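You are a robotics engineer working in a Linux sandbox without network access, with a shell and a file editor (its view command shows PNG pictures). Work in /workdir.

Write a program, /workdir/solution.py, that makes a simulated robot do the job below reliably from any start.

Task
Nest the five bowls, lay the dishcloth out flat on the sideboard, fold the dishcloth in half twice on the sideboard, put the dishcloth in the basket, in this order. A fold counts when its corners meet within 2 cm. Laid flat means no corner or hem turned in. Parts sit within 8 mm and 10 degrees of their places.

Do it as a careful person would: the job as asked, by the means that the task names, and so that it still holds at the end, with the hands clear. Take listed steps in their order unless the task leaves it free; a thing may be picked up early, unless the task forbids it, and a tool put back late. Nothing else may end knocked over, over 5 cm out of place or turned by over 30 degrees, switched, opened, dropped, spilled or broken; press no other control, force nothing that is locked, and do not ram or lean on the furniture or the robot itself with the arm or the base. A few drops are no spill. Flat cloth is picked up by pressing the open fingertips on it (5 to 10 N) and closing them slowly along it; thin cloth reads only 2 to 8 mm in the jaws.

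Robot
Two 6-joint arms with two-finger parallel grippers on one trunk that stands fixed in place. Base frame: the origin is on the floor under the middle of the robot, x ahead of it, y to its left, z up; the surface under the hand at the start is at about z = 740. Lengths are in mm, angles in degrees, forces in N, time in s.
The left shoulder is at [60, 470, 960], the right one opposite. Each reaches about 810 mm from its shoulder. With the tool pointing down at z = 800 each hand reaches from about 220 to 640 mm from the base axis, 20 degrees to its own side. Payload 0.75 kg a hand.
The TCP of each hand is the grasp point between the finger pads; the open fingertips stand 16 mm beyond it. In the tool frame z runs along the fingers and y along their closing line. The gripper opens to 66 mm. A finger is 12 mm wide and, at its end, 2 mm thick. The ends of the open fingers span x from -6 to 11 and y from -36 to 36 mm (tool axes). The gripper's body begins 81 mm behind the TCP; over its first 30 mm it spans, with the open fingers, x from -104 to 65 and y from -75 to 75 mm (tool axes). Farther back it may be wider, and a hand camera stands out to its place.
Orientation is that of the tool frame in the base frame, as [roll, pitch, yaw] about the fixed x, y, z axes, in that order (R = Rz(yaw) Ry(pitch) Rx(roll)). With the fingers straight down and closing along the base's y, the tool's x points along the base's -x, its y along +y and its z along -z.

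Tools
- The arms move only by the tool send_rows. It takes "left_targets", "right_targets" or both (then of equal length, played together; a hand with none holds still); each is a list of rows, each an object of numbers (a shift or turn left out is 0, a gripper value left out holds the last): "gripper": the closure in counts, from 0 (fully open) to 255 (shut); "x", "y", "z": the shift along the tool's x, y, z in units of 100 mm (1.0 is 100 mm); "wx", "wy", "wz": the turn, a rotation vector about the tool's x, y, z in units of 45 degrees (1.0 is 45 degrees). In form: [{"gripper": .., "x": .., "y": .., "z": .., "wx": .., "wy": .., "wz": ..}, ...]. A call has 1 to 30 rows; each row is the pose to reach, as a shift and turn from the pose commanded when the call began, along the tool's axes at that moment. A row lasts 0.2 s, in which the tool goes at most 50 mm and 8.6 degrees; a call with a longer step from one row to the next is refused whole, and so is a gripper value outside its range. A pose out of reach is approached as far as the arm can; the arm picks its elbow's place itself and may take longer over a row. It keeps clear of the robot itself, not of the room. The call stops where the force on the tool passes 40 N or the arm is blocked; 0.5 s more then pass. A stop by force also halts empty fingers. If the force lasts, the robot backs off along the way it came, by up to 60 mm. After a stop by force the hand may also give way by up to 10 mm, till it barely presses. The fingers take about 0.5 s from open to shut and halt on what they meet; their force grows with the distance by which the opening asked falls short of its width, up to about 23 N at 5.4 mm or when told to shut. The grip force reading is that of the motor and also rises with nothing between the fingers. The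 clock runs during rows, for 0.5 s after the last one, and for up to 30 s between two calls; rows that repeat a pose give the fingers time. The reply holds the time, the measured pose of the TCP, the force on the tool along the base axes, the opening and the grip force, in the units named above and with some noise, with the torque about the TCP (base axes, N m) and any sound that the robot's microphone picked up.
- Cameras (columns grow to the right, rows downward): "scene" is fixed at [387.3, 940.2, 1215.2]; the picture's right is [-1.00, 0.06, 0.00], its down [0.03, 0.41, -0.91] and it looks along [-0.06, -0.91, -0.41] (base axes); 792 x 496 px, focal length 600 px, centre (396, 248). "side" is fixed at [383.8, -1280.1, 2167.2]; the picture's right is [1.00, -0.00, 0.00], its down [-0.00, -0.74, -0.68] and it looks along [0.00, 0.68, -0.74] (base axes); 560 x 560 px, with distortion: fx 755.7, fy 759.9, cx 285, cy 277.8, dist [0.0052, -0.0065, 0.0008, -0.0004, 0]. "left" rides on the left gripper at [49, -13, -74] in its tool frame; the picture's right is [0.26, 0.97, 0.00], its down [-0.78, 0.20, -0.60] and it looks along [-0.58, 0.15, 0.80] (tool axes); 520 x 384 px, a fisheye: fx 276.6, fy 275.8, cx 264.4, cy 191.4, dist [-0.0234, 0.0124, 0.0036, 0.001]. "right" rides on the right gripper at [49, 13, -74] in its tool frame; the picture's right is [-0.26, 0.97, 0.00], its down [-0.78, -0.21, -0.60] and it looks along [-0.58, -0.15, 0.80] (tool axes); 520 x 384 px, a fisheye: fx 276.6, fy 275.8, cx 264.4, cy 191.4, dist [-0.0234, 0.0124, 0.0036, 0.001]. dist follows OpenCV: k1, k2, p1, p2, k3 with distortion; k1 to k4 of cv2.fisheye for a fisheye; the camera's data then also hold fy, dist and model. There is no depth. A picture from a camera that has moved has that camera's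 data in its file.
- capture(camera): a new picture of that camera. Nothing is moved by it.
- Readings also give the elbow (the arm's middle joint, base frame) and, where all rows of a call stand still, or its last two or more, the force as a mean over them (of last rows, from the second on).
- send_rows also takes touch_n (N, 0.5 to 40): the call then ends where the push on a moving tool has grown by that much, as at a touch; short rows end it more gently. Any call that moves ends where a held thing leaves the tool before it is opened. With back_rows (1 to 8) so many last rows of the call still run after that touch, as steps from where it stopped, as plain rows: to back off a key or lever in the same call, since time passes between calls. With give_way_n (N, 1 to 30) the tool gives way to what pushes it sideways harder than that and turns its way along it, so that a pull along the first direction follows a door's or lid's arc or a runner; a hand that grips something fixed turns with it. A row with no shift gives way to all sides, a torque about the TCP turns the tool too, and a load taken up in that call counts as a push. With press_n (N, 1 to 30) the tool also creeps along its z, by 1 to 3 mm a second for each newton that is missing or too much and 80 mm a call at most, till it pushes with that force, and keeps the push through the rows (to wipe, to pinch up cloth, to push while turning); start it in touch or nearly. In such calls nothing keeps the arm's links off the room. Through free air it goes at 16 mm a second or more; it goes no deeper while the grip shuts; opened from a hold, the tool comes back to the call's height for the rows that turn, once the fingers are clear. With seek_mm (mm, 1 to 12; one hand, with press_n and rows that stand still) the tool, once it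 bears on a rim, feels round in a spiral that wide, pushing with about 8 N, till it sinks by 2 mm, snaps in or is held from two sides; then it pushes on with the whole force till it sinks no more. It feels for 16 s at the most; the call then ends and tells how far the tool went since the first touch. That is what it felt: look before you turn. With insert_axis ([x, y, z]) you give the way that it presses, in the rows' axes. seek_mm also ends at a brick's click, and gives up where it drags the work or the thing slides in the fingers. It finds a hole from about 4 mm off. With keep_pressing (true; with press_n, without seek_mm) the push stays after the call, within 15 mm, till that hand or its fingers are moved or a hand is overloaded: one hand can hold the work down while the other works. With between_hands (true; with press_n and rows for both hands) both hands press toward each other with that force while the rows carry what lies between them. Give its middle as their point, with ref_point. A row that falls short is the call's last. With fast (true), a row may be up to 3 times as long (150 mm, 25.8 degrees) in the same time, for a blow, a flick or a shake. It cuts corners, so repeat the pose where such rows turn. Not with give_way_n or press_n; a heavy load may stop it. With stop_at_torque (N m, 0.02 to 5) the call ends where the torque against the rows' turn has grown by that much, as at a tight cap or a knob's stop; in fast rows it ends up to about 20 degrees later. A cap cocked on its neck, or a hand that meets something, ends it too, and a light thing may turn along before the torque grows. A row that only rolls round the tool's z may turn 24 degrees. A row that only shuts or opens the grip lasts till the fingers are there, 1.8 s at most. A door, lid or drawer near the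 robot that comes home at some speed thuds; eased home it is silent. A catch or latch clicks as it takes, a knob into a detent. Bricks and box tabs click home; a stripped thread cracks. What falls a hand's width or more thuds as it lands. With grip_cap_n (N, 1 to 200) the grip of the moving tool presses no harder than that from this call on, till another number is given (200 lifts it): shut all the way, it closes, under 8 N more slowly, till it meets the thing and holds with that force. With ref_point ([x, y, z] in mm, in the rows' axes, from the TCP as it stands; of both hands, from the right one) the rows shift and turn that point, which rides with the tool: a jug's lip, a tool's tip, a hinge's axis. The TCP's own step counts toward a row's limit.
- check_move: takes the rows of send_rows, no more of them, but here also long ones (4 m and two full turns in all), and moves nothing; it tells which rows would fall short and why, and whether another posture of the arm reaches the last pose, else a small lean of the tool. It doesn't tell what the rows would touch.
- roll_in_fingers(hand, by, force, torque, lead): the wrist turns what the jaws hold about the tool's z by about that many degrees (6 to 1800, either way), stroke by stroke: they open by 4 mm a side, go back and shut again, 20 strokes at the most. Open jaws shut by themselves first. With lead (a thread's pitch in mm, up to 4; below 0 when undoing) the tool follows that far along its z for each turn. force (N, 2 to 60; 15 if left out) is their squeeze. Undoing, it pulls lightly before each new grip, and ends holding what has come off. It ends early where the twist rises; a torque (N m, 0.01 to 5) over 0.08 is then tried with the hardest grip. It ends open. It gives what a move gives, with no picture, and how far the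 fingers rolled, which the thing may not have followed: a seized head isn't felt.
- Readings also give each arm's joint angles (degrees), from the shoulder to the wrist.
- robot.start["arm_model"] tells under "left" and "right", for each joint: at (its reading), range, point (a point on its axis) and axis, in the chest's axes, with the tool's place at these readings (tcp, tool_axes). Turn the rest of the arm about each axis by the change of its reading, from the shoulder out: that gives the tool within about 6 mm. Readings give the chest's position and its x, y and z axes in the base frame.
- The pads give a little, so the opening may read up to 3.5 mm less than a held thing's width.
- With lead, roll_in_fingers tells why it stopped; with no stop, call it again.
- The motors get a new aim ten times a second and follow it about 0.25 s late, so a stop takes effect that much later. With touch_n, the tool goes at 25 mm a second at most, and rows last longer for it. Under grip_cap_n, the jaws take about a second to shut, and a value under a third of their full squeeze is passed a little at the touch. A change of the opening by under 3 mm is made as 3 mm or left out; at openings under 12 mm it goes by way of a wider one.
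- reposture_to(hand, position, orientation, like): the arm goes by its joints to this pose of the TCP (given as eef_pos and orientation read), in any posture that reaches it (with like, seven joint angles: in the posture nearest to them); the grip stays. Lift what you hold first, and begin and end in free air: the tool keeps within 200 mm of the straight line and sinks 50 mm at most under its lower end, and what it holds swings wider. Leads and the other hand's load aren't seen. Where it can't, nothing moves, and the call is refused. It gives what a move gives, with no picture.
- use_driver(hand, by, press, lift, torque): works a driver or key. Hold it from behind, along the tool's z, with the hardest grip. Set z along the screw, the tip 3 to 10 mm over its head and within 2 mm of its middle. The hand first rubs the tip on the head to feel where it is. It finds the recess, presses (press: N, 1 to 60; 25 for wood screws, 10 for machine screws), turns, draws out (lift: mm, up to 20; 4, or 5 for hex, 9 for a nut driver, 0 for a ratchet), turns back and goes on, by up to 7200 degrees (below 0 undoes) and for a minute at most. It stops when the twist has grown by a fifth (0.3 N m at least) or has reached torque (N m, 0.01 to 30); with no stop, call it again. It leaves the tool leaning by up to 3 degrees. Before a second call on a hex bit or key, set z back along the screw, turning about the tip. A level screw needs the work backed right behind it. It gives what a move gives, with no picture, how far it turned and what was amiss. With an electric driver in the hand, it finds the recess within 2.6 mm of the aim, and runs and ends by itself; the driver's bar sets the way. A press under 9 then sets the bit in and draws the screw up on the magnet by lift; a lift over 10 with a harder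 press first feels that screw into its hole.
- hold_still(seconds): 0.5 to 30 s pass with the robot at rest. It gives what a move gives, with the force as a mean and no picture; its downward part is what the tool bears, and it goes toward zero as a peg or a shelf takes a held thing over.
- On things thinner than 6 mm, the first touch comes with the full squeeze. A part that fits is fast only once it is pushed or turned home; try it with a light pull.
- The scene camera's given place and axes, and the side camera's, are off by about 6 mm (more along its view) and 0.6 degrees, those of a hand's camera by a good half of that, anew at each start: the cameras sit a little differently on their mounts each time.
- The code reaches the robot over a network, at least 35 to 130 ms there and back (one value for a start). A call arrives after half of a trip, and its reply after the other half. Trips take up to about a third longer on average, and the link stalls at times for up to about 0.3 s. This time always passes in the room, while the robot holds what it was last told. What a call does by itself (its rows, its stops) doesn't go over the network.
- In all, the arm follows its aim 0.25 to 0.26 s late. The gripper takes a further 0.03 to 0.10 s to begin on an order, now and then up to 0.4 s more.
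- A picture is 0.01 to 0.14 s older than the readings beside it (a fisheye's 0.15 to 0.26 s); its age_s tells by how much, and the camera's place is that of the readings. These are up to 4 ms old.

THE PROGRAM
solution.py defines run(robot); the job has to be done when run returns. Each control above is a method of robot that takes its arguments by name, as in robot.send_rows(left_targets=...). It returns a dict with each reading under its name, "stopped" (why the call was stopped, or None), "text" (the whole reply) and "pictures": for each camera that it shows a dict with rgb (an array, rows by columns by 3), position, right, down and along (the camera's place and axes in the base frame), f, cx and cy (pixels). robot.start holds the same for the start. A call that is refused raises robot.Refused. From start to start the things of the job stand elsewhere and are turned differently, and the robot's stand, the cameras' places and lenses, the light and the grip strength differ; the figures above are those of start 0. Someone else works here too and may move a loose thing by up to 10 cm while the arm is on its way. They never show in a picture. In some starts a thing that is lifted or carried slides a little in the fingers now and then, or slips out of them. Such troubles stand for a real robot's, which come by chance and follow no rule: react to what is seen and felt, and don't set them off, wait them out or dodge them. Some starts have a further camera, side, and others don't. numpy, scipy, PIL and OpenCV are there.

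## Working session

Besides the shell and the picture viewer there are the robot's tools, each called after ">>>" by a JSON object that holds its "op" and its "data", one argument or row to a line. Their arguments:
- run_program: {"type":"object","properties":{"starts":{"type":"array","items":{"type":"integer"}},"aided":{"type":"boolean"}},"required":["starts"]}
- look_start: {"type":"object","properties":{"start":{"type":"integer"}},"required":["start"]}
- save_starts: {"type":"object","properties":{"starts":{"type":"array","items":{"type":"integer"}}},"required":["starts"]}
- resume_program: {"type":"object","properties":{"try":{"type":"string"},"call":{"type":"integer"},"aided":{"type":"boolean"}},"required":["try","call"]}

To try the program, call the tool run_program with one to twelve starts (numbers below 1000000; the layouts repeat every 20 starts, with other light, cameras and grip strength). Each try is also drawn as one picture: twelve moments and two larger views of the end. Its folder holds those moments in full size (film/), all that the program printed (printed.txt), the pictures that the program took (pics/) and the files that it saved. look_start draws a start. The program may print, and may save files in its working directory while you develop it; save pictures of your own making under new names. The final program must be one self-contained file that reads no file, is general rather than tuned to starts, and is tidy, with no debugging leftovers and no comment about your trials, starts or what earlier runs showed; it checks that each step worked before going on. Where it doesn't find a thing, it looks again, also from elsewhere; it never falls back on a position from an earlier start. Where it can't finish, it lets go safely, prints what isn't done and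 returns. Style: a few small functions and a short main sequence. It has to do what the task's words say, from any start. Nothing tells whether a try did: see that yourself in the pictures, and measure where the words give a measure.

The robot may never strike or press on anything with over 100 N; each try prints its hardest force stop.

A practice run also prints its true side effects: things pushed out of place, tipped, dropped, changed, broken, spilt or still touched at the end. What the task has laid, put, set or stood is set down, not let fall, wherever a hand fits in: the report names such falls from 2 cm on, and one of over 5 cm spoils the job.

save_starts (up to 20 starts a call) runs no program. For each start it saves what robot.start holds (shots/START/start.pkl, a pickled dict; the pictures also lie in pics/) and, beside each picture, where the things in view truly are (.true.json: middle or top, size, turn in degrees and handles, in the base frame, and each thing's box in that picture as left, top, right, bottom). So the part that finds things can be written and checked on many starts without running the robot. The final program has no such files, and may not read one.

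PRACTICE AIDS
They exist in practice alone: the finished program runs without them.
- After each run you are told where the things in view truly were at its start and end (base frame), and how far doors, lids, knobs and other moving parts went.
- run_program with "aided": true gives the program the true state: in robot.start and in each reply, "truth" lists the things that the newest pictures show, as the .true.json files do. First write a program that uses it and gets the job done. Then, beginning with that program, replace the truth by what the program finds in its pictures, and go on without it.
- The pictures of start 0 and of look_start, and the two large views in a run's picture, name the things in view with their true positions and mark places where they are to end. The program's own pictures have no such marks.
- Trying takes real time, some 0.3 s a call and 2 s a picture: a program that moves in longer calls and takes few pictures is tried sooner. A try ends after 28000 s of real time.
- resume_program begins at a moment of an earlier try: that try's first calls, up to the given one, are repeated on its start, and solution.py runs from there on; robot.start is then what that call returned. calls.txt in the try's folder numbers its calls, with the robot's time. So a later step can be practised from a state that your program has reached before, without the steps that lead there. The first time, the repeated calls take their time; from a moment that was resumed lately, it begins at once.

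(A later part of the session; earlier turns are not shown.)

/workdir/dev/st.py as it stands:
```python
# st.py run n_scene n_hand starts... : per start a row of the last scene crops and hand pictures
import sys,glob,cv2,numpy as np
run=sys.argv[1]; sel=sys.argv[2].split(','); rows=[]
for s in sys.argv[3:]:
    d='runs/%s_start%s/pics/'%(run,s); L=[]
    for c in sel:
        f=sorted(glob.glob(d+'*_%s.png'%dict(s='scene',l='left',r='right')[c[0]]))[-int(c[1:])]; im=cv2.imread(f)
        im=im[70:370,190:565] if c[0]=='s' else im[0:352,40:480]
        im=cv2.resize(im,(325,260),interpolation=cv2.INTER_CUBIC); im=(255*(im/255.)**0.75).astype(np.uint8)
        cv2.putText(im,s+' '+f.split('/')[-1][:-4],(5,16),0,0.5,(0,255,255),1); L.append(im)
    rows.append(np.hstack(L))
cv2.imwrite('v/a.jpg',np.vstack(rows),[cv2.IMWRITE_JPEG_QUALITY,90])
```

>>> {"op": "run_program", "data": {
  "starts": [176,177,178,179,180,181,182,183,184,185,186,187],
  "aided": true
}}

```text
start 176: the program ran to its end; ended at 584 s after 379 calls; force stops 0; side effects: none; picture: runs/101_start176/film.png
truly, at the start (base frame, mm): blue prep bowl middle [324.0, 319.0, 765.0], turned -90.0 degrees; green prep bowl middle [577.0, 352.0, 763.0], turned -91.0 degrees; yellow prep bowl middle [469.0, 342.0, 761.0], turned -87.0 degrees; orange prep bowl middle [527.0, 145.0, 759.0], turned -78.0 degrees; red prep bowl middle [475.0, 245.0, 757.0], turned -107.0 degrees; dishcloth middle [417.0, -28.0, 753.0], its own corners [[337.0, 77.0, 741.0], [332.0, -116.0, 741.0], [520.0, -131.0, 751.0], [513.0, 60.0, 741.0]], 40% lying open; sideboard top [448.0, -30.0, 740.0], turned 90.0 degrees; cloth basket top [440.0, -355.0, 744.0], turned -90.0 degrees
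truly, at the end (base frame, mm): blue prep bowl middle [323.0, 372.0, 765.0], turned -86.0 degrees; green prep bowl middle [321.0, 369.0, 767.0], turned -166.0 degrees; yellow prep bowl middle [321.0, 369.0, 769.0], turned -128.0 degrees; orange prep bowl middle [320.0, 369.0, 771.0], turned -129.0 degrees; red prep bowl middle [320.0, 368.0, 773.0], turned -101.0 degrees; dishcloth middle [449.0, -343.0, 759.0], its own corners [[501.0, -252.0, 761.0], [488.0, -258.0, 750.0], [513.0, -271.0, 745.0], [502.0, -260.0, 766.0]], 22% lying open; sideboard top [448.0, -30.0, 740.0], turned 90.0 degrees; cloth basket top [440.0, -355.0, 744.0], turned -90.0 degrees; basket middle [440.0, -355.0, 762.0], turned -90.0 degrees

start 177: the program ran to its end; ended at 532 s after 379 calls; force stops 0; side effects: none; picture: runs/101_start177/film.png
truly, at the start (base frame, mm): blue prep bowl middle [339.0, 253.0, 765.0], turned -93.0 degrees; green prep bowl middle [581.0, 360.0, 763.0], turned -88.0 degrees; yellow prep bowl middle [468.0, 363.0, 761.0], turned -84.0 degrees; orange prep bowl middle [554.0, 143.0, 759.0], turned -82.0 degrees; red prep bowl middle [483.0, 228.0, 757.0], turned -91.0 degrees; dishcloth middle [417.0, -28.0, 753.0], its own corners [[337.0, 77.0, 741.0], [332.0, -116.0, 741.0], [520.0, -131.0, 751.0], [513.0, 60.0, 741.0]], 40% lying open; sideboard top [448.0, -30.0, 740.0], turned 90.0 degrees; cloth basket top [440.0, -355.0, 744.0], turned -90.0 degrees; basket middle [440.0, -355.0, 762.0], turned -90.0 degrees
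truly, at the end (base frame, mm): blue prep bowl middle [340.0, 368.0, 765.0], turned -95.0 degrees; green prep bowl middle [342.0, 369.0, 767.0], turned -62.0 degrees; yellow prep bowl middle [342.0, 372.0, 769.0], turned -88.0 degrees; orange prep bowl middle [341.0, 369.0, 771.0], turned -143.0 degrees; red prep bowl middle [338.0, 367.0, 773.0], turned -113.0 degrees; dishcloth middle [443.0, -340.0, 759.0], its own corners [[502.0, -281.0, 745.0], [492.0, -276.0, 745.0], [499.0, -280.0, 751.0], [509.0, -266.0, 760.0]], 22% lying open; sideboard top [448.0, -30.0, 740.0], turned 90.0 degrees; cloth basket top [440.0, -355.0, 744.0], turned -90.0 degrees; basket middle [440.0, -355.0, 762.0], turned -90.0 degrees

start 178: the program ran to its end; ended at 553 s after 365 calls; force stops 0; side effects: none; picture: runs/101_start178/film.png
truly, at the start (base frame, mm): blue prep bowl middle [361.0, 168.0, 765.0], turned -100.0 degrees; green prep bowl middle [542.0, 361.0, 763.0], turned -95.0 degrees; yellow prep bowl middle [396.0, 384.0, 761.0], turned -90.0 degrees; orange prep bowl middle [585.0, 124.0, 759.0], turned -90.0 degrees; red prep bowl middle [557.0, 233.0, 757.0], turned -62.0 degrees; dishcloth middle [417.0, -28.0, 753.0], its own corners [[337.0, 77.0, 741.0], [332.0, -116.0, 741.0], [520.0, -131.0, 751.0], [513.0, 60.0, 741.0]], 40% lying open; sideboard top [448.0, -30.0, 740.0], turned 90.0 degrees; cloth basket top [440.0, -355.0, 744.0], turned -90.0 degrees; basket middle [440.0, -355.0, 762.0], turned -90.0 degrees
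truly, at the end (base frame, mm): blue prep bowl middle [362.0, 365.0, 765.0], turned -100.0 degrees; green prep bowl middle [366.0, 365.0, 767.0], turned -96.0 degrees; yellow prep bowl middle [365.0, 369.0, 769.0], turned -94.0 degrees; orange prep bowl middle [363.0, 366.0, 771.0], turned -167.0 degrees; red prep bowl middle [365.0, 367.0, 773.0], turned -65.0 degrees; dishcloth middle [448.0, -343.0, 759.0], its own corners [[500.0, -257.0, 745.0], [500.0, -273.0, 749.0], [502.0, -273.0, 748.0], [497.0, -258.0, 747.0]], 22% lying open; sideboard top [448.0, -30.0, 740.0], turned 90.0 degrees; cloth basket top [440.0, -355.0, 744.0], turned -90.0 degrees; basket middle [440.0, -355.0, 762.0], turned -90.0 degrees

start 179: the program ran to its end; ended at 558 s after 375 calls; force stops 0; side effects: none; picture: runs/101_start179/film.png
truly, at the start (base frame, mm): blue prep bowl middle [338.0, 182.0, 765.0], turned -87.0 degrees; green prep bowl middle [546.0, 363.0, 763.0], turned -88.0 degrees; yellow prep bowl middle [428.0, 353.0, 761.0], turned -83.0 degrees; orange prep bowl middle [547.0, 136.0, 759.0], turned -61.0 degrees; red prep bowl middle [499.0, 254.0, 757.0], turned -76.0 degrees; dishcloth middle [417.0, -28.0, 753.0], its own corners [[337.0, 77.0, 741.0], [332.0, -116.0, 741.0], [520.0, -131.0, 751.0], [513.0, 60.0, 741.0]], 40% lying open; sideboard top [448.0, -30.0, 740.0], turned 90.0 degrees; cloth basket top [440.0, -355.0, 744.0], turned -90.0 degrees; basket middle [440.0, -355.0, 762.0], turned -90.0 degrees
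truly, at the end (base frame, mm): blue prep bowl middle [340.0, 367.0, 765.0], turned -85.0 degrees; green prep bowl middle [339.0, 365.0, 767.0], turned -69.0 degrees; yellow prep bowl middle [340.0, 369.0, 769.0], turned -79.0 degrees; orange prep bowl middle [339.0, 366.0, 771.0], turned -115.0 degrees; red prep bowl middle [340.0, 368.0, 773.0], turned -80.0 degrees; dishcloth middle [401.0, -363.0, 760.0], its own corners [[523.0, -275.0, 745.0], [376.0, -362.0, 748.0], [369.0, -355.0, 745.0], [515.0, -260.0, 750.0]], 31% lying open; sideboard top [448.0, -30.0, 740.0], turned 90.0 degrees; cloth basket top [440.0, -355.0, 744.0], turned -90.0 degrees; basket middle [440.0, -355.0, 762.0], turned -90.0 degrees
Not done: a fold did not come out even.

start 180: the program ran to its end; ended at 539 s after 376 calls; force stops 0; side effects: none; picture: runs/101_start180/film.png
truly, at the start (base frame, mm): blue prep bowl middle [337.0, 271.0, 765.0], turned -92.0 degrees; green prep bowl middle [542.0, 370.0, 763.0], turned -90.0 degrees; yellow prep bowl middle [436.0, 351.0, 761.0], turned -90.0 degrees; orange prep bowl middle [562.0, 136.0, 759.0], turned -85.0 degrees; red prep bowl middle [501.0, 243.0, 757.0], turned -108.0 degrees; dishcloth middle [417.0, -27.0, 753.0], its own corners [[337.0, 77.0, 741.0], [332.0, -116.0, 741.0], [520.0, -131.0, 751.0], [513.0, 61.0, 741.0]], 40% lying open; sideboard top [448.0, -30.0, 740.0], turned 90.0 degrees; cloth basket top [440.0, -355.0, 744.0], turned -90.0 degrees
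truly, at the end (base frame, mm): blue prep bowl middle [334.0, 364.0, 765.0], turned -92.0 degrees; green prep bowl middle [335.0, 364.0, 767.0], turned -74.0 degrees; yellow prep bowl middle [335.0, 368.0, 769.0], turned -90.0 degrees; orange prep bowl middle [335.0, 368.0, 771.0], turned -173.0 degrees; red prep bowl middle [334.0, 365.0, 773.0], turned -134.0 degrees; dishcloth middle [461.0, -358.0, 760.0], its own corners [[521.0, -431.0, 745.0], [512.0, -430.0, 748.0], [508.0, -432.0, 748.0], [518.0, -431.0, 754.0]], 21% lying open; sideboard top [448.0, -30.0, 740.0], turned 90.0 degrees; cloth basket top [440.0, -355.0, 744.0], turned -90.0 degrees; basket middle [440.0, -355.0, 762.0], turned -90.0 degrees

start 181: the program ran to its end; ended at 564 s after 399 calls; force stops 0; side effects: none; picture: runs/101_start181/film.png
truly, at the start (base frame, mm): blue prep bowl middle [338.0, 221.0, 765.0], turned -95.0 degrees; green prep bowl middle [567.0, 344.0, 763.0], turned -90.0 degrees; yellow prep bowl middle [382.0, 354.0, 761.0], turned -108.0 degrees; orange prep bowl middle [533.0, 142.0, 759.0], turned -122.0 degrees; red prep bowl middle [515.0, 241.0, 757.0], turned -86.0 degrees; dishcloth middle [417.0, -27.0, 753.0], its own corners [[337.0, 77.0, 741.0], [332.0, -116.0, 741.0], [520.0, -131.0, 751.0], [513.0, 61.0, 741.0]], 40% lying open; sideboard top [448.0, -30.0, 740.0], turned 90.0 degrees; cloth basket top [440.0, -355.0, 744.0], turned -90.0 degrees; basket middle [440.0, -355.0, 762.0], turned -90.0 degrees
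truly, at the end (base frame, mm): blue prep bowl middle [337.0, 370.0, 765.0], turned -97.0 degrees; green prep bowl middle [337.0, 371.0, 767.0], turned -62.0 degrees; yellow prep bowl middle [338.0, 376.0, 769.0], turned -106.0 degrees; orange prep bowl middle [338.0, 372.0, 771.0], turned -178.0 degrees; red prep bowl middle [339.0, 369.0, 773.0], turned -138.0 degrees; dishcloth middle [431.0, -344.0, 763.0], its own corners [[538.0, -403.0, 745.0], [488.0, -387.0, 745.0], [421.0, -401.0, 745.0], [515.0, -425.0, 768.0]], 24% lying open; sideboard top [448.0, -30.0, 740.0], turned 90.0 degrees; cloth basket top [440.0, -355.0, 744.0], turned -90.0 degrees; basket middle [440.0, -355.0, 762.0], turned -90.0 degrees

start 182: the program ran to its end; ended at 578 s after 389 calls; force stops 0; side effects: none; picture: runs/101_start182/film.png
truly, at the start (base frame, mm): blue prep bowl middle [338.0, 320.0, 765.0], turned -74.0 degrees; green prep bowl middle [574.0, 368.0, 763.0], turned -90.0 degrees; yellow prep bowl middle [465.0, 355.0, 761.0], turned -100.0 degrees; orange prep bowl middle [436.0, 149.0, 759.0], turned -88.0 degrees; red prep bowl middle [561.0, 210.0, 757.0], turned -98.0 degrees; dishcloth middle [417.0, -27.0, 753.0], its own corners [[337.0, 77.0, 741.0], [332.0, -116.0, 741.0], [520.0, -131.0, 751.0], [513.0, 61.0, 741.0]], 40% lying open; sideboard top [448.0, -30.0, 740.0], turned 90.0 degrees; cloth basket top [440.0, -355.0, 744.0], turned -90.0 degrees; basket middle [440.0, -355.0, 762.0], turned -90.0 degrees
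truly, at the end (base frame, mm): blue prep bowl middle [338.0, 368.0, 765.0], turned -76.0 degrees; green prep bowl middle [341.0, 369.0, 767.0], turned -59.0 degrees; yellow prep bowl middle [340.0, 373.0, 769.0], turned -102.0 degrees; orange prep bowl middle [336.0, 373.0, 771.0], turned -81.0 degrees; red prep bowl middle [334.0, 370.0, 773.0], turned -112.0 degrees; dishcloth middle [461.0, -370.0, 758.0], its own corners [[520.0, -446.0, 753.0], [518.0, -429.0, 751.0], [516.0, -435.0, 752.0], [532.0, -438.0, 762.0]], 21% lying open; sideboard top [448.0, -30.0, 740.0], turned 90.0 degrees; cloth basket top [440.0, -355.0, 744.0], turned -90.0 degrees; basket middle [440.0, -355.0, 762.0], turned -90.0 degrees

start 183: the program ran to its end; ended at 541 s after 385 calls; force stops 0; side effects: none; picture: runs/101_start183/film.png
truly, at the start (base frame, mm): blue prep bowl middle [333.0, 288.0, 765.0], turned -99.0 degrees; green prep bowl middle [557.0, 373.0, 763.0], turned -90.0 degrees; yellow prep bowl middle [449.0, 369.0, 761.0], turned -96.0 degrees; orange prep bowl middle [462.0, 164.0, 759.0], turned -93.0 degrees; red prep bowl middle [545.0, 149.0, 757.0], turned -103.0 degrees; dishcloth middle [417.0, -28.0, 753.0], its own corners [[337.0, 77.0, 741.0], [332.0, -116.0, 741.0], [520.0, -131.0, 751.0], [513.0, 60.0, 741.0]], 40% lying open; sideboard top [448.0, -30.0, 740.0], turned 90.0 degrees; cloth basket top [440.0, -355.0, 744.0], turned -90.0 degrees; basket middle [440.0, -355.0, 762.0], turned -90.0 degrees
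truly, at the end (base frame, mm): blue prep bowl middle [331.0, 367.0, 765.0], turned -98.0 degrees; green prep bowl middle [329.0, 368.0, 767.0], turned -59.0 degrees; yellow prep bowl middle [330.0, 370.0, 769.0], turned -91.0 degrees; orange prep bowl middle [333.0, 372.0, 771.0], turned -105.0 degrees; red prep bowl middle [332.0, 369.0, 773.0], turned -171.0 degrees; dishcloth middle [454.0, -367.0, 759.0], its own corners [[519.0, -433.0, 745.0], [520.0, -415.0, 746.0], [516.0, -419.0, 749.0], [529.0, -429.0, 745.0]], 22% lying open; sideboard top [448.0, -30.0, 740.0], turned 90.0 degrees; cloth basket top [440.0, -355.0, 744.0], turned -90.0 degrees; basket middle [440.0, -355.0, 762.0], turned -90.0 degrees

start 184: the program ran to its end; ended at 582 s after 382 calls; force stops 0; side effects: none; picture: runs/101_start184/film.png
truly, at the start (base frame, mm): blue prep bowl middle [356.0, 196.0, 765.0], turned -73.0 degrees; green prep bowl middle [559.0, 363.0, 763.0], turned -86.0 degrees; yellow prep bowl middle [376.0, 356.0, 761.0], turned -78.0 degrees; orange prep bowl middle [485.0, 147.0, 759.0], turned -86.0 degrees; red prep bowl middle [547.0, 260.0, 757.0], turned -86.0 degrees; dishcloth middle [417.0, -28.0, 753.0], its own corners [[337.0, 77.0, 741.0], [332.0, -116.0, 741.0], [520.0, -131.0, 751.0], [513.0, 60.0, 741.0]], 40% lying open; sideboard top [448.0, -30.0, 740.0], turned 90.0 degrees; cloth basket top [440.0, -355.0, 744.0], turned -90.0 degrees; basket middle [440.0, -355.0, 762.0], turned -90.0 degrees
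truly, at the end (base frame, mm): blue prep bowl middle [359.0, 364.0, 765.0], turned -75.0 degrees; green prep bowl middle [360.0, 367.0, 767.0], turned -88.0 degrees; yellow prep bowl middle [362.0, 367.0, 769.0], turned -79.0 degrees; orange prep bowl middle [361.0, 365.0, 771.0], turned -101.0 degrees; red prep bowl middle [362.0, 369.0, 773.0], turned -68.0 degrees; dishcloth middle [459.0, -362.0, 760.0], its own corners [[527.0, -429.0, 753.0], [520.0, -418.0, 751.0], [517.0, -423.0, 754.0], [527.0, -428.0, 766.0]], 19% lying open; sideboard top [448.0, -30.0, 740.0], turned 90.0 degrees; cloth basket top [440.0, -355.0, 744.0], turned -90.0 degrees; basket middle [440.0, -355.0, 762.0], turned -90.0 degrees

start 185: the program ran to its end; ended at 559 s after 381 calls; force stops 0; side effects: none; picture: runs/101_start185/film.png
truly, at the start (base frame, mm): blue prep bowl middle [349.0, 220.0, 765.0], turned -79.0 degrees; green prep bowl middle [564.0, 353.0, 763.0], turned -88.0 degrees; yellow prep bowl middle [439.0, 371.0, 761.0], turned -97.0 degrees; orange prep bowl middle [465.0, 184.0, 759.0], turned -82.0 degrees; red prep bowl middle [554.0, 176.0, 757.0], turned -100.0 degrees; dishcloth middle [417.0, -28.0, 753.0], its own corners [[337.0, 77.0, 741.0], [332.0, -116.0, 741.0], [520.0, -131.0, 751.0], [513.0, 60.0, 741.0]], 40% lying open; sideboard top [448.0, -30.0, 740.0], turned 90.0 degrees; cloth basket top [440.0, -355.0, 744.0], turned -90.0 degrees
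truly, at the end (base frame, mm): blue prep bowl middle [351.0, 366.0, 765.0], turned -80.0 degrees; green prep bowl middle [353.0, 366.0, 767.0], turned -71.0 degrees; yellow prep bowl middle [354.0, 370.0, 769.0], turned -99.0 degrees; orange prep bowl middle [355.0, 370.0, 771.0], turned -79.0 degrees; red prep bowl middle [352.0, 367.0, 773.0], turned -154.0 degrees; dishcloth middle [419.0, -301.0, 762.0], its own corners [[533.0, -436.0, 747.0], [390.0, -185.0, 741.0], [416.0, -205.0, 741.0], [511.0, -454.0, 747.0]], 28% lying open; sideboard top [448.0, -30.0, 740.0], turned 90.0 degrees; cloth basket top [440.0, -355.0, 744.0], turned -90.0 degrees; basket middle [440.0, -355.0, 762.0], turned -90.0 degrees
Not done: a fold did not come out even.

start 186: the program ran to its end; ended at 543 s after 369 calls; force stops 0; side effects: none; picture: runs/101_start186/film.png
truly, at the start (base frame, mm): blue prep bowl middle [333.0, 319.0, 765.0], turned -86.0 degrees; green prep bowl middle [570.0, 343.0, 763.0], turned -83.0 degrees; yellow prep bowl middle [452.0, 373.0, 761.0], turned -89.0 degrees; orange prep bowl middle [452.0, 210.0, 759.0], turned -85.0 degrees; red prep bowl middle [587.0, 139.0, 757.0], turned -119.0 degrees; dishcloth middle [417.0, -28.0, 753.0], its own corners [[337.0, 77.0, 741.0], [332.0, -116.0, 741.0], [520.0, -131.0, 751.0], [513.0, 60.0, 741.0]], 40% lying open; sideboard top [448.0, -30.0, 740.0], turned 90.0 degrees; cloth basket top [440.0, -355.0, 744.0], turned -90.0 degrees; basket middle [440.0, -355.0, 762.0], turned -90.0 degrees
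truly, at the end (base frame, mm): blue prep bowl middle [332.0, 368.0, 765.0], turned -87.0 degrees; green prep bowl middle [334.0, 370.0, 767.0], turned -50.0 degrees; yellow prep bowl middle [333.0, 374.0, 769.0], turned -90.0 degrees; orange prep bowl middle [330.0, 378.0, 771.0], turned -73.0 degrees; red prep bowl middle [333.0, 376.0, 773.0], turned -169.0 degrees; dishcloth middle [452.0, -344.0, 761.0], its own corners [[509.0, -258.0, 745.0], [501.0, -282.0, 745.0], [498.0, -284.0, 745.0], [500.0, -265.0, 755.0]], 23% lying open; sideboard top [448.0, -30.0, 740.0], turned 90.0 degrees; cloth basket top [440.0, -355.0, 744.0], turned -90.0 degrees; basket middle [440.0, -355.0, 762.0], turned -90.0 degrees

start 187: the program ran to its end; ended at 523 s after 354 calls; force stops 0; side effects: none; picture: runs/101_start187/film.png
truly, at the start (base frame, mm): blue prep bowl middle [338.0, 272.0, 765.0], turned -76.0 degrees; green prep bowl middle [545.0, 360.0, 763.0], turned -85.0 degrees; yellow prep bowl middle [373.0, 383.0, 761.0], turned -89.0 degrees; orange prep bowl middle [482.0, 211.0, 759.0], turned -81.0 degrees; red prep bowl middle [570.0, 263.0, 757.0], turned -101.0 degrees; dishcloth middle [417.0, -28.0, 753.0], its own corners [[337.0, 77.0, 741.0], [332.0, -116.0, 741.0], [520.0, -131.0, 751.0], [513.0, 60.0, 741.0]], 40% lying open; sideboard top [448.0, -30.0, 740.0], turned 90.0 degrees; cloth basket top [440.0, -355.0, 744.0], turned -90.0 degrees
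truly, at the end (base frame, mm): blue prep bowl middle [339.0, 364.0, 765.0], turned -77.0 degrees; green prep bowl middle [341.0, 366.0, 767.0], turned -72.0 degrees; yellow prep bowl middle [339.0, 368.0, 769.0], turned -89.0 degrees; orange prep bowl middle [338.0, 364.0, 771.0], turned -76.0 degrees; red prep bowl middle [340.0, 368.0, 773.0], turned -47.0 degrees; dishcloth middle [448.0, -338.0, 758.0], its own corners [[507.0, -261.0, 746.0], [508.0, -278.0, 746.0], [507.0, -271.0, 745.0], [506.0, -264.0, 751.0]], 22% lying open; sideboard top [448.0, -30.0, 740.0], turned 90.0 degrees; cloth basket top [440.0, -355.0, 744.0], turned -90.0 degrees; basket middle [440.0, -355.0, 762.0], turned -90.0 degrees
```

```bash
cd /workdir; python3 dev/row.py V,fold1,in:t,spread:L,turn:N,low:c,out:c,dabbed:c 101 | cut -c5-; for d in runs/101_start*; do echo "== ${d: -3} $(grep hover $d/trace.txt | tail -1 | cut -d' ' -f4- | cut -d'|' -f1)"; sed -n '/checkpoint fold2/,$p' $d/trace.txt | grep -E " (slid|over|closed|beak|up|aloft|down|OUTLINE) " | tail -n +2 | grep -v "slid" | sed -E 's/^[0-9]+ #[0-9]+ //; s/\| SPREAD ([0-9.]+).*/S\1/; s/\|.*//; s/, /,/g; s/OUTLINE.*S/END S/' | tr '\n' ' '; echo; done
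```

```text
176 -2,3,1,32,52 - fol(9,-1|0,-4) in2.3[[11,28],[15,22]] spr(4,-6) tur(7,2|NR 457,112) low26.1 -2,-2 -3,5 3,6 2,-8 out11.2 -1,4 -4,0 2,1 3,-6 dab13.3 -1,6 -5,0 1,2 4,-6
177 -9,3,0,25,52 - fol(1,-3|2,2) in2.7[[11,26],[11,21]] spr(2,-5) tur(3,-5|NR 483,101) low26.4 -4,-4 0,8 4,3 0,-8 out10.0 6,2 -4,2 -2,-2 0,-2 dab10.1 6,3 -4,2 -2,-3 0,-2
178 -2,6,1,25,52 - fol(1,-3|2,0) in2.3[[13,21],[12,13]] spr(4,-6) tur(8,-6|NR 476,98) low29.1 0,-5 -4,11 4,5 2,-11 out10.7 2,5 -4,2 4,-5 -1,-2 dab10.2 2,5 -4,2 3,-5 -1,-2
179 -9,6,1,32,52 - fol(1,-3|3,0) in2.7[[11,26],[12,20]] spr(4,-5) tur(2,-3|NR 479,101) low25.3 -2,-5 -2,8 1,6 2,-8 out17.3 -6,-2 2,6 5,3 0,-8 dab8.9 -4,-2 0,4 2,2 0,-4
180 -2,3,0,25,-38 - fol(2,-4|2,1) in2.6[[16,17],[17,9]] spr(5,-6) tur(1,-1|NR 492,96) low28.2 -2,-8 -2,11 0,10 3,-14 out29.3 0,-5 0,7 2,5 -2,-8 dab15.0 0,1 0,4 2,3 0,-7
181 -9,3,1,25,-38 - fol(0,-3|1,0) in2.5[[11,31],[13,23]] spr(5,-7) tur(4,-5|NR 482,99) low29.2 -2,-4 -2,10 2,5 2,-11 out27.6 -2,12 2,-8 4,-13 -4,9 dab39.8 -4,20 4,-13 8,-18 -6,10
182 -2,6,1,32,-38 - fol(2,-4|0,2) in2.6[[15,26],[17,18]] spr(4,-7) tur(0,-3|NR 473,97) low29.2 2,-4 -3,8 -3,6 4,-10 out11.4 2,-1 0,-1 0,-4 -1,5 dab12.7 5,0 -1,-2 0,-4 -3,8
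183 -9,6,0,25,-38 - fol(1,-3|3,2) in2.5[[14,20],[15,12]] spr(3,-7) tur(7,-6|NR 470,90) low32.3 3,-6 -7,12 0,6 5,-12 out17.7 4,-1 -8,6 0,1 5,-5 dab17.5 6,-4 -9,6 -1,0 4,-2
184 -2,3,1,25,-38 - fol(1,-2|2,0) in2.7[[10,22],[11,16]] spr(1,-5) tur(4,-4|NR 467,112) low26.0 0,-4 -2,7 2,4 0,-8 out11.0 1,2 -1,0 2,-2 -2,0 dab9.6 0,3 0,0 2,-3 -2,-1
185 -9,3,1,32,-38 - fol(2,-1|2,1) in2.6[[11,21],[14,16]] spr(3,-6) tur(26,-16|NR 495,103) low47.7 7,-8 -20,20 6,4 7,-15 out38.0 11,-4 -23,12 3,-4 9,-4 dab38.5 12,-4 -23,12 3,-4 9,-3
186 -2,6,0,25,52 - fol(0,-2|1,-1) in2.2[[13,28],[15,18]] spr(7,-6) tur(4,-7|NR 457,104) low36.1 0,-7 -6,13 -2,7 6,-13 out15.5 0,6 -4,1 0,-6 4,0 dab25.0 -4,14 -2,-4 3,-10 3,1
187 -9,6,1,25,52 - fol(1,-3|1,-1) in2.5[[9,22],[11,13]] spr(5,-9) tur(8,-5|NR 466,93) low31.4 -2,-5 -4,12 5,7 2,-13 out16.9 -1,2 -4,6 2,2 4,-8 dab17.2 -1,2 -5,6 2,2 3,-8
== 176 490 [472. 109. 743.] [[-15.0, 4.0], [-8.0, 5.0]] 
END S12.4 over 15 -6 [[9,30],[5,25],[11,26],[14,19]] S12.4 closed [(7.6,4.4,5.3)] beak 4.5 [[6,24,18],[8,17,9],[13,19,4],[5,11,26]] S24.7 up 4.5 [[6,24,18],[7,17,8],[12,18,2],[5,11,25]] S25.0 aloft 4.5 [[9,32,11],[9,24,3],[14,25,-4],[12,21,20]] S24.4 down 4.5 [[8,31,15],[9,23,7],[13,24,0],[11,20,24]] S24.4 END S28.6 
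== 177 512.4142135623731 [488. 100. 743.] [[-5.0, 1.0], [-2.0, -4.0]] 
over 35 -5 [[17,16],[7,15],[10,10],[12,11]] S10.1 closed [(4.4,17.1,5.2)] beak 4.4 [[11,9,-3],[3,5,-3],[4,3,3],[11,4,20]] S24.4 up 4.1 [[12,8,-5],[4,4,-4],[5,3,2],[12,4,19]] S24.4 aloft 4.1 [[12,9,-13],[6,3,-7],[9,5,-2],[21,14,9]] S24.5 down 4.1 [[10,9,-8],[4,4,-6],[7,6,0],[15,13,7]] S19.3 END S24.8 
== 178 490 [479. 103. 743.] [[-3.0, -0.0], [5.0, -6.0]] 
END S9.5 over 20 -6 [[17,10],[11,7],[18,1],[14,3]] S9.5 closed [(7.0,4.5,8.5)] beak 3.1 [[13,5,-3],[7,4,0],[10,6,-2],[8,6,10]] S14.0 up 3.1 [[13,6,-3],[7,5,0],[10,6,-2],[8,7,10]] S14.0 aloft 3.1 [[11,7,-7],[6,4,-3],[9,6,-5],[9,9,6]] S13.3 down 3.1 [[11,10,-5],[6,5,-4],[8,7,-5],[8,10,5]] S10.5 END S16.5 
== 179 505.4142135623731 [481. 101. 743.] [[-2.0, 0.0], [-0.0, -3.0]] 
END S8.6 over 15 2 [[14,28],[17,35],[20,32],[16,27]] S8.6 closed [(4.6,15.2,9.0)] beak 4.6 [[22,11,17],[30,16,-3],[33,14,-6],[4,11,27]] S44.0 up 4.6 [[23,12,16],[38,27,-39],[41,25,-40],[5,11,27]] S77.3 aloft 4.6 [[25,17,10],[16,40,-244],[10,56,-255],[8,17,24]]  down 4.6 [[24,17,9],[-121,-79,-4],[-128,-72,-7],[7,16,23]]  OUTLINE [ 394. -391.] [267. 146.] 55 26751  
== 180 516.6869408351004 [492. 110. 743.] [[-0.0, -4.0], [2.0, -6.0]] 
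over 35 2 [[8,10],[8,13],[10,12],[8,2]] S15.0 closed [(3.2,33.1,7.8)] beak 3.2 [[10,6,-1],[10,5,-2],[9,7,3],[3,2,9]] S13.4 up 3.2 [[10,7,-1],[10,6,-2],[9,8,3],[4,3,9]] S12.9 aloft 2.8 [[10,-12,-6],[9,-11,-6],[13,-12,-3],[11,-14,13]] S19.3 down 2.8 [[8,-14,-9],[6,-13,-9],[10,-14,-6],[8,-15,10]] S19.2 END S13.4 
== 181 512.0808802290398 [488.  95. 743.] [[-6.0, 4.0], [-2.0, -1.0]] 
END S39.6 over 25 2 [[8,29],[15,-4],[19,-9],[7,19]] S39.6 closed [(7.8,32.2,6.9)] beak 7.8 [[3,19,-2],[-1,5,-1],[-2,5,-2],[2,2,24]] S31.1 up 7.5 [[3,19,-2],[-2,5,-1],[11,16,-45],[1,3,24]] S70.9 aloft 6.8 [[13,-1,-9],[-1,1,-3],[54,-58,-244],[6,-7,21]]  down 6.8 [[11,13,-7],[-19,34,-7],[-90,17,-7],[7,-5,24]]  OUTLINE [ 439. -357.] [166. 186.] 9 21578  
== 182 490 [471.  95. 743.] [[2.0, 2.0], [2.0, -0.0]] 
END S12.7 over 15 0 [[26,20],[20,19],[21,16],[18,28]] S12.7 closed [(6.9,11.6,6.8)] beak 6.9 [[22,20,19],[17,19,0],[18,15,5],[12,24,21]] S22.2 up 6.6 [[23,20,18],[17,19,-1],[18,16,4],[13,24,20]] S22.0 aloft 6.3 [[19,-20,8],[16,-7,-7],[14,-9,-3],[24,-11,16]] S24.7 down 6.3 [[20,-20,11],[16,-7,-4],[15,-9,0],[25,-11,18]] S24.1 END S19.9 
== 183 490 [473.  89. 743.] [[-3.0, 1.0], [4.0, -5.0]] 
over 35 1 [[15,7],[0,16],[8,11],[13,8]] S17.5 closed [(3.4,32.8,6.6)] beak 3.4 [[12,8,3],[4,2,6],[4,2,8],[7,9,20]] S17.7 up 3.4 [[12,8,3],[3,2,6],[4,2,7],[7,9,20]] S17.7 aloft 3.4 [[11,-8,-4],[8,-4,4],[7,-4,5],[17,-16,16]] S22.4 down 3.4 [[11,-10,-4],[8,-5,4],[7,-5,5],[17,-17,16]] S22.0 END S18.1 
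== 184 490 [473. 115. 743.] [[-5.0, -4.0], [-2.0, -7.0]] 
END S9.6 over 25 2 [[12,12],[11,8],[14,6],[9,8]] S9.6 closed [(4.9,12.5,5.6)] beak 4.9 [[6,9,-3],[6,7,0],[8,5,6],[8,3,12]] S16.3 up 4.6 [[7,10,-3],[7,8,0],[8,6,6],[9,4,11]] S15.4 aloft 3.6 [[12,-13,-8],[10,-12,-5],[10,-15,1],[9,-15,4]] S12.5 down 3.4 [[10,-13,-8],[8,-13,-6],[8,-14,-2],[7,-15,1]] S9.7 END S19.3 
== 185 520.0 [524.  90. 743.] [[-29.0, 13.0], [-3.0, -3.0]] 
END S38.5 over 30 -16 [[17,15],[-18,31],[8,16],[14,16]] S38.5 closed [(7.2,29.3,8.0)] beak 7.2 [[16,6,14],[-3,3,-5],[14,-3,-5],[10,7,26]] S33.9 up 6.8 [[16,13,13],[-7,27,-42],[13,18,-44],[10,10,26]] S72.1 aloft 2.8 [[18,-19,2],[24,85,-269],[42,60,-269],[14,-22,9]]  down 2.8 [[16,-20,-1],[-129,226,-12],[-103,206,-12],[12,-23,7]]  OUTLINE [ 435. -300.] [ 98. 340.] 41 23121  
== 186 490 [463. 102. 743.] [[-6.0, 2.0], [-2.0, -5.0]] 
over 35 8 [[2,25],[4,7],[9,1],[9,12]] S25.0 closed [(2.8,33.1,5.2)] beak 2.8 [[5,14,-2],[-1,6,-1],[-2,6,-2],[4,11,13]] S16.9 up 2.8 [[5,14,-3],[-1,6,-2],[-3,6,-3],[3,11,12]] S16.9 aloft 2.8 [[1,14,-11],[-3,8,-4],[-5,8,-5],[5,18,4]] S16.8 down 2.7 [[2,12,-9],[-3,6,-2],[-5,5,-2],[6,16,6]] S17.5 END S28.2 
== 187 490 [479.  93. 743.] [[-14.0, 1.0], [-5.0, -4.0]] 
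END S16.4 over 20 -6 [[4,12],[1,15],[7,11],[7,1]] S16.4 closed [(7.2,3.5,6.8)] beak 3.6 [[5,13,13],[2,4,-2],[6,12,-2],[3,5,16]] S19.5 up 3.5 [[6,13,13],[3,4,-3],[7,12,-3],[4,5,15]] S19.5 aloft 3.5 [[5,17,6],[1,5,-6],[3,13,-9],[5,10,10]] S19.3 down 3.5 [[4,18,7],[0,5,-6],[2,13,-8],[4,10,10]] S18.8 END S17.0 
```

```bash
cd /workdir && python3 dev/st.py 101 r5,r4,r3,r2,s2,r1 177 178 179 180 181 185 186
```

```text
(no output)
```

View /workdir/v/a.jpg

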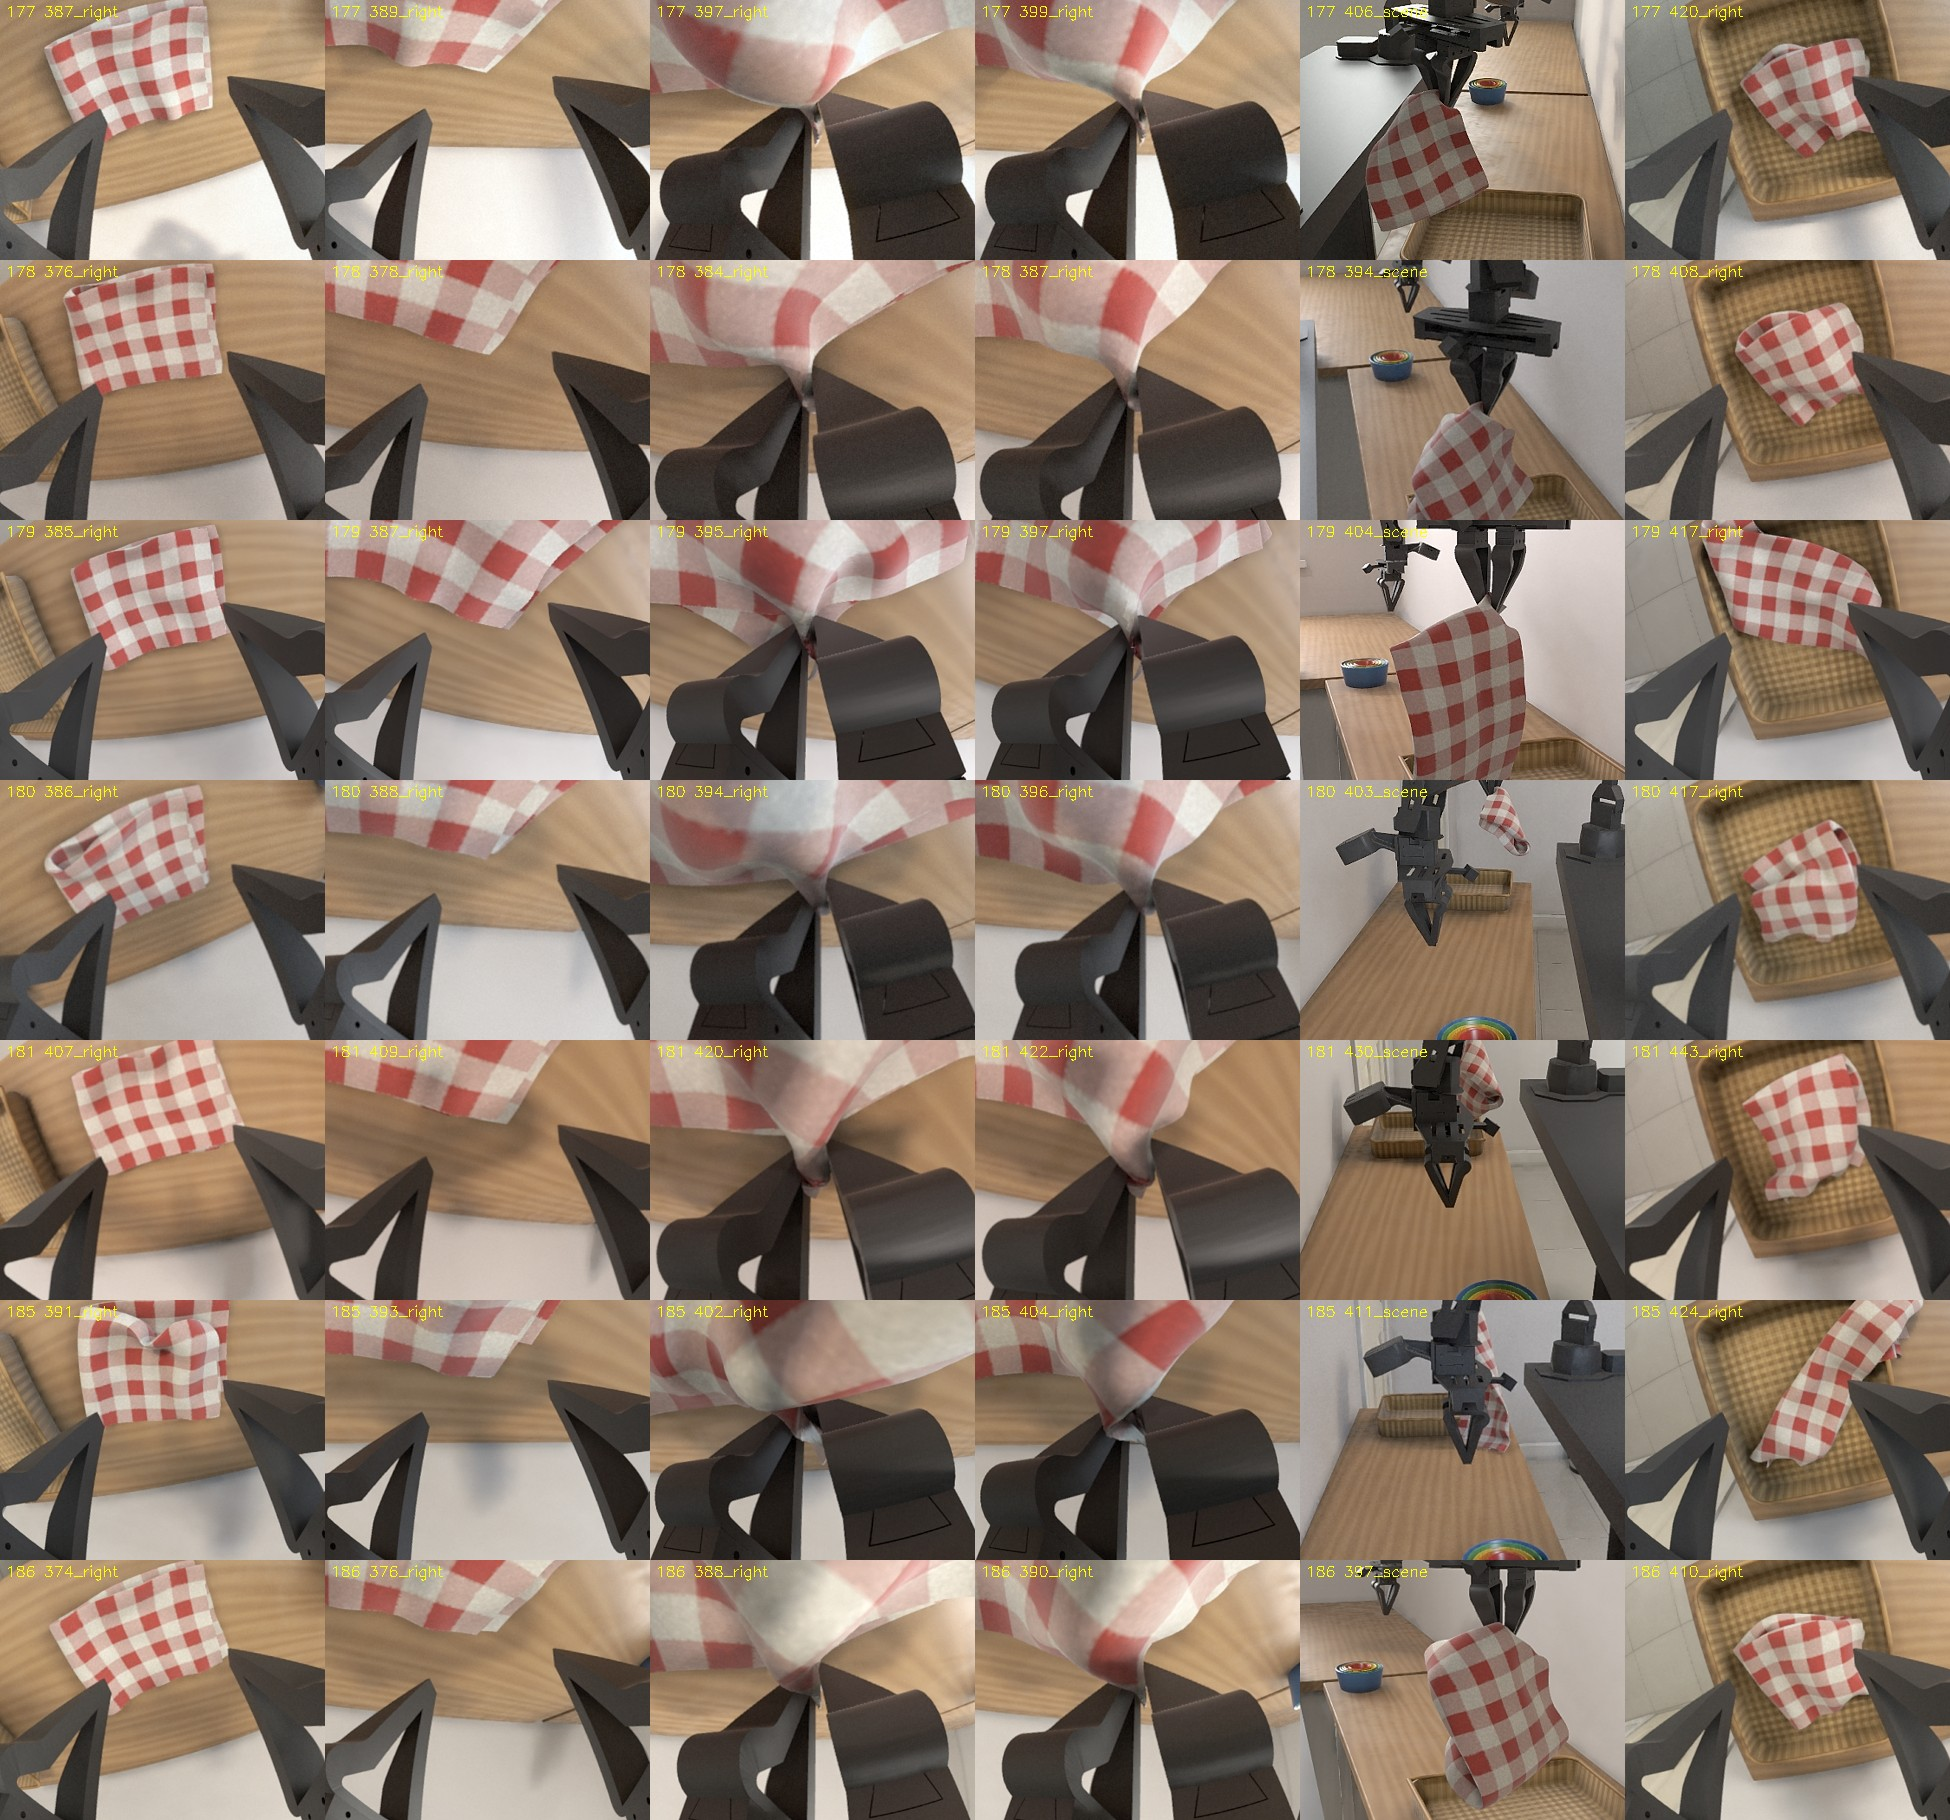

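```bash
cd /workdir
python3 - <<'E'
import glob,cv2,numpy as np
rows=[]
for s in (177,178,186,184,180):
    d='runs/101_start%d/'%s; S=sorted(glob.glob(d+'pics/*_scene.png'))[-3:]; L=[]
    for f in S:
        im=cv2.imread(f)[40:400,200:600]; L.append(im)
    im=cv2.imread(sorted(glob.glob(d+'pics/*_right.png'))[-1])[30:230,150:372]; L.append(cv2.resize(im,(400,360),interpolation=cv2.INTER_CUBIC))
    rows.append(np.hstack(L))
im=np.vstack(rows); cv2.imwrite('v/a.jpg',(255*(im/255.)**0.75).astype(np.uint8))
E
```

```text
(no output)
```

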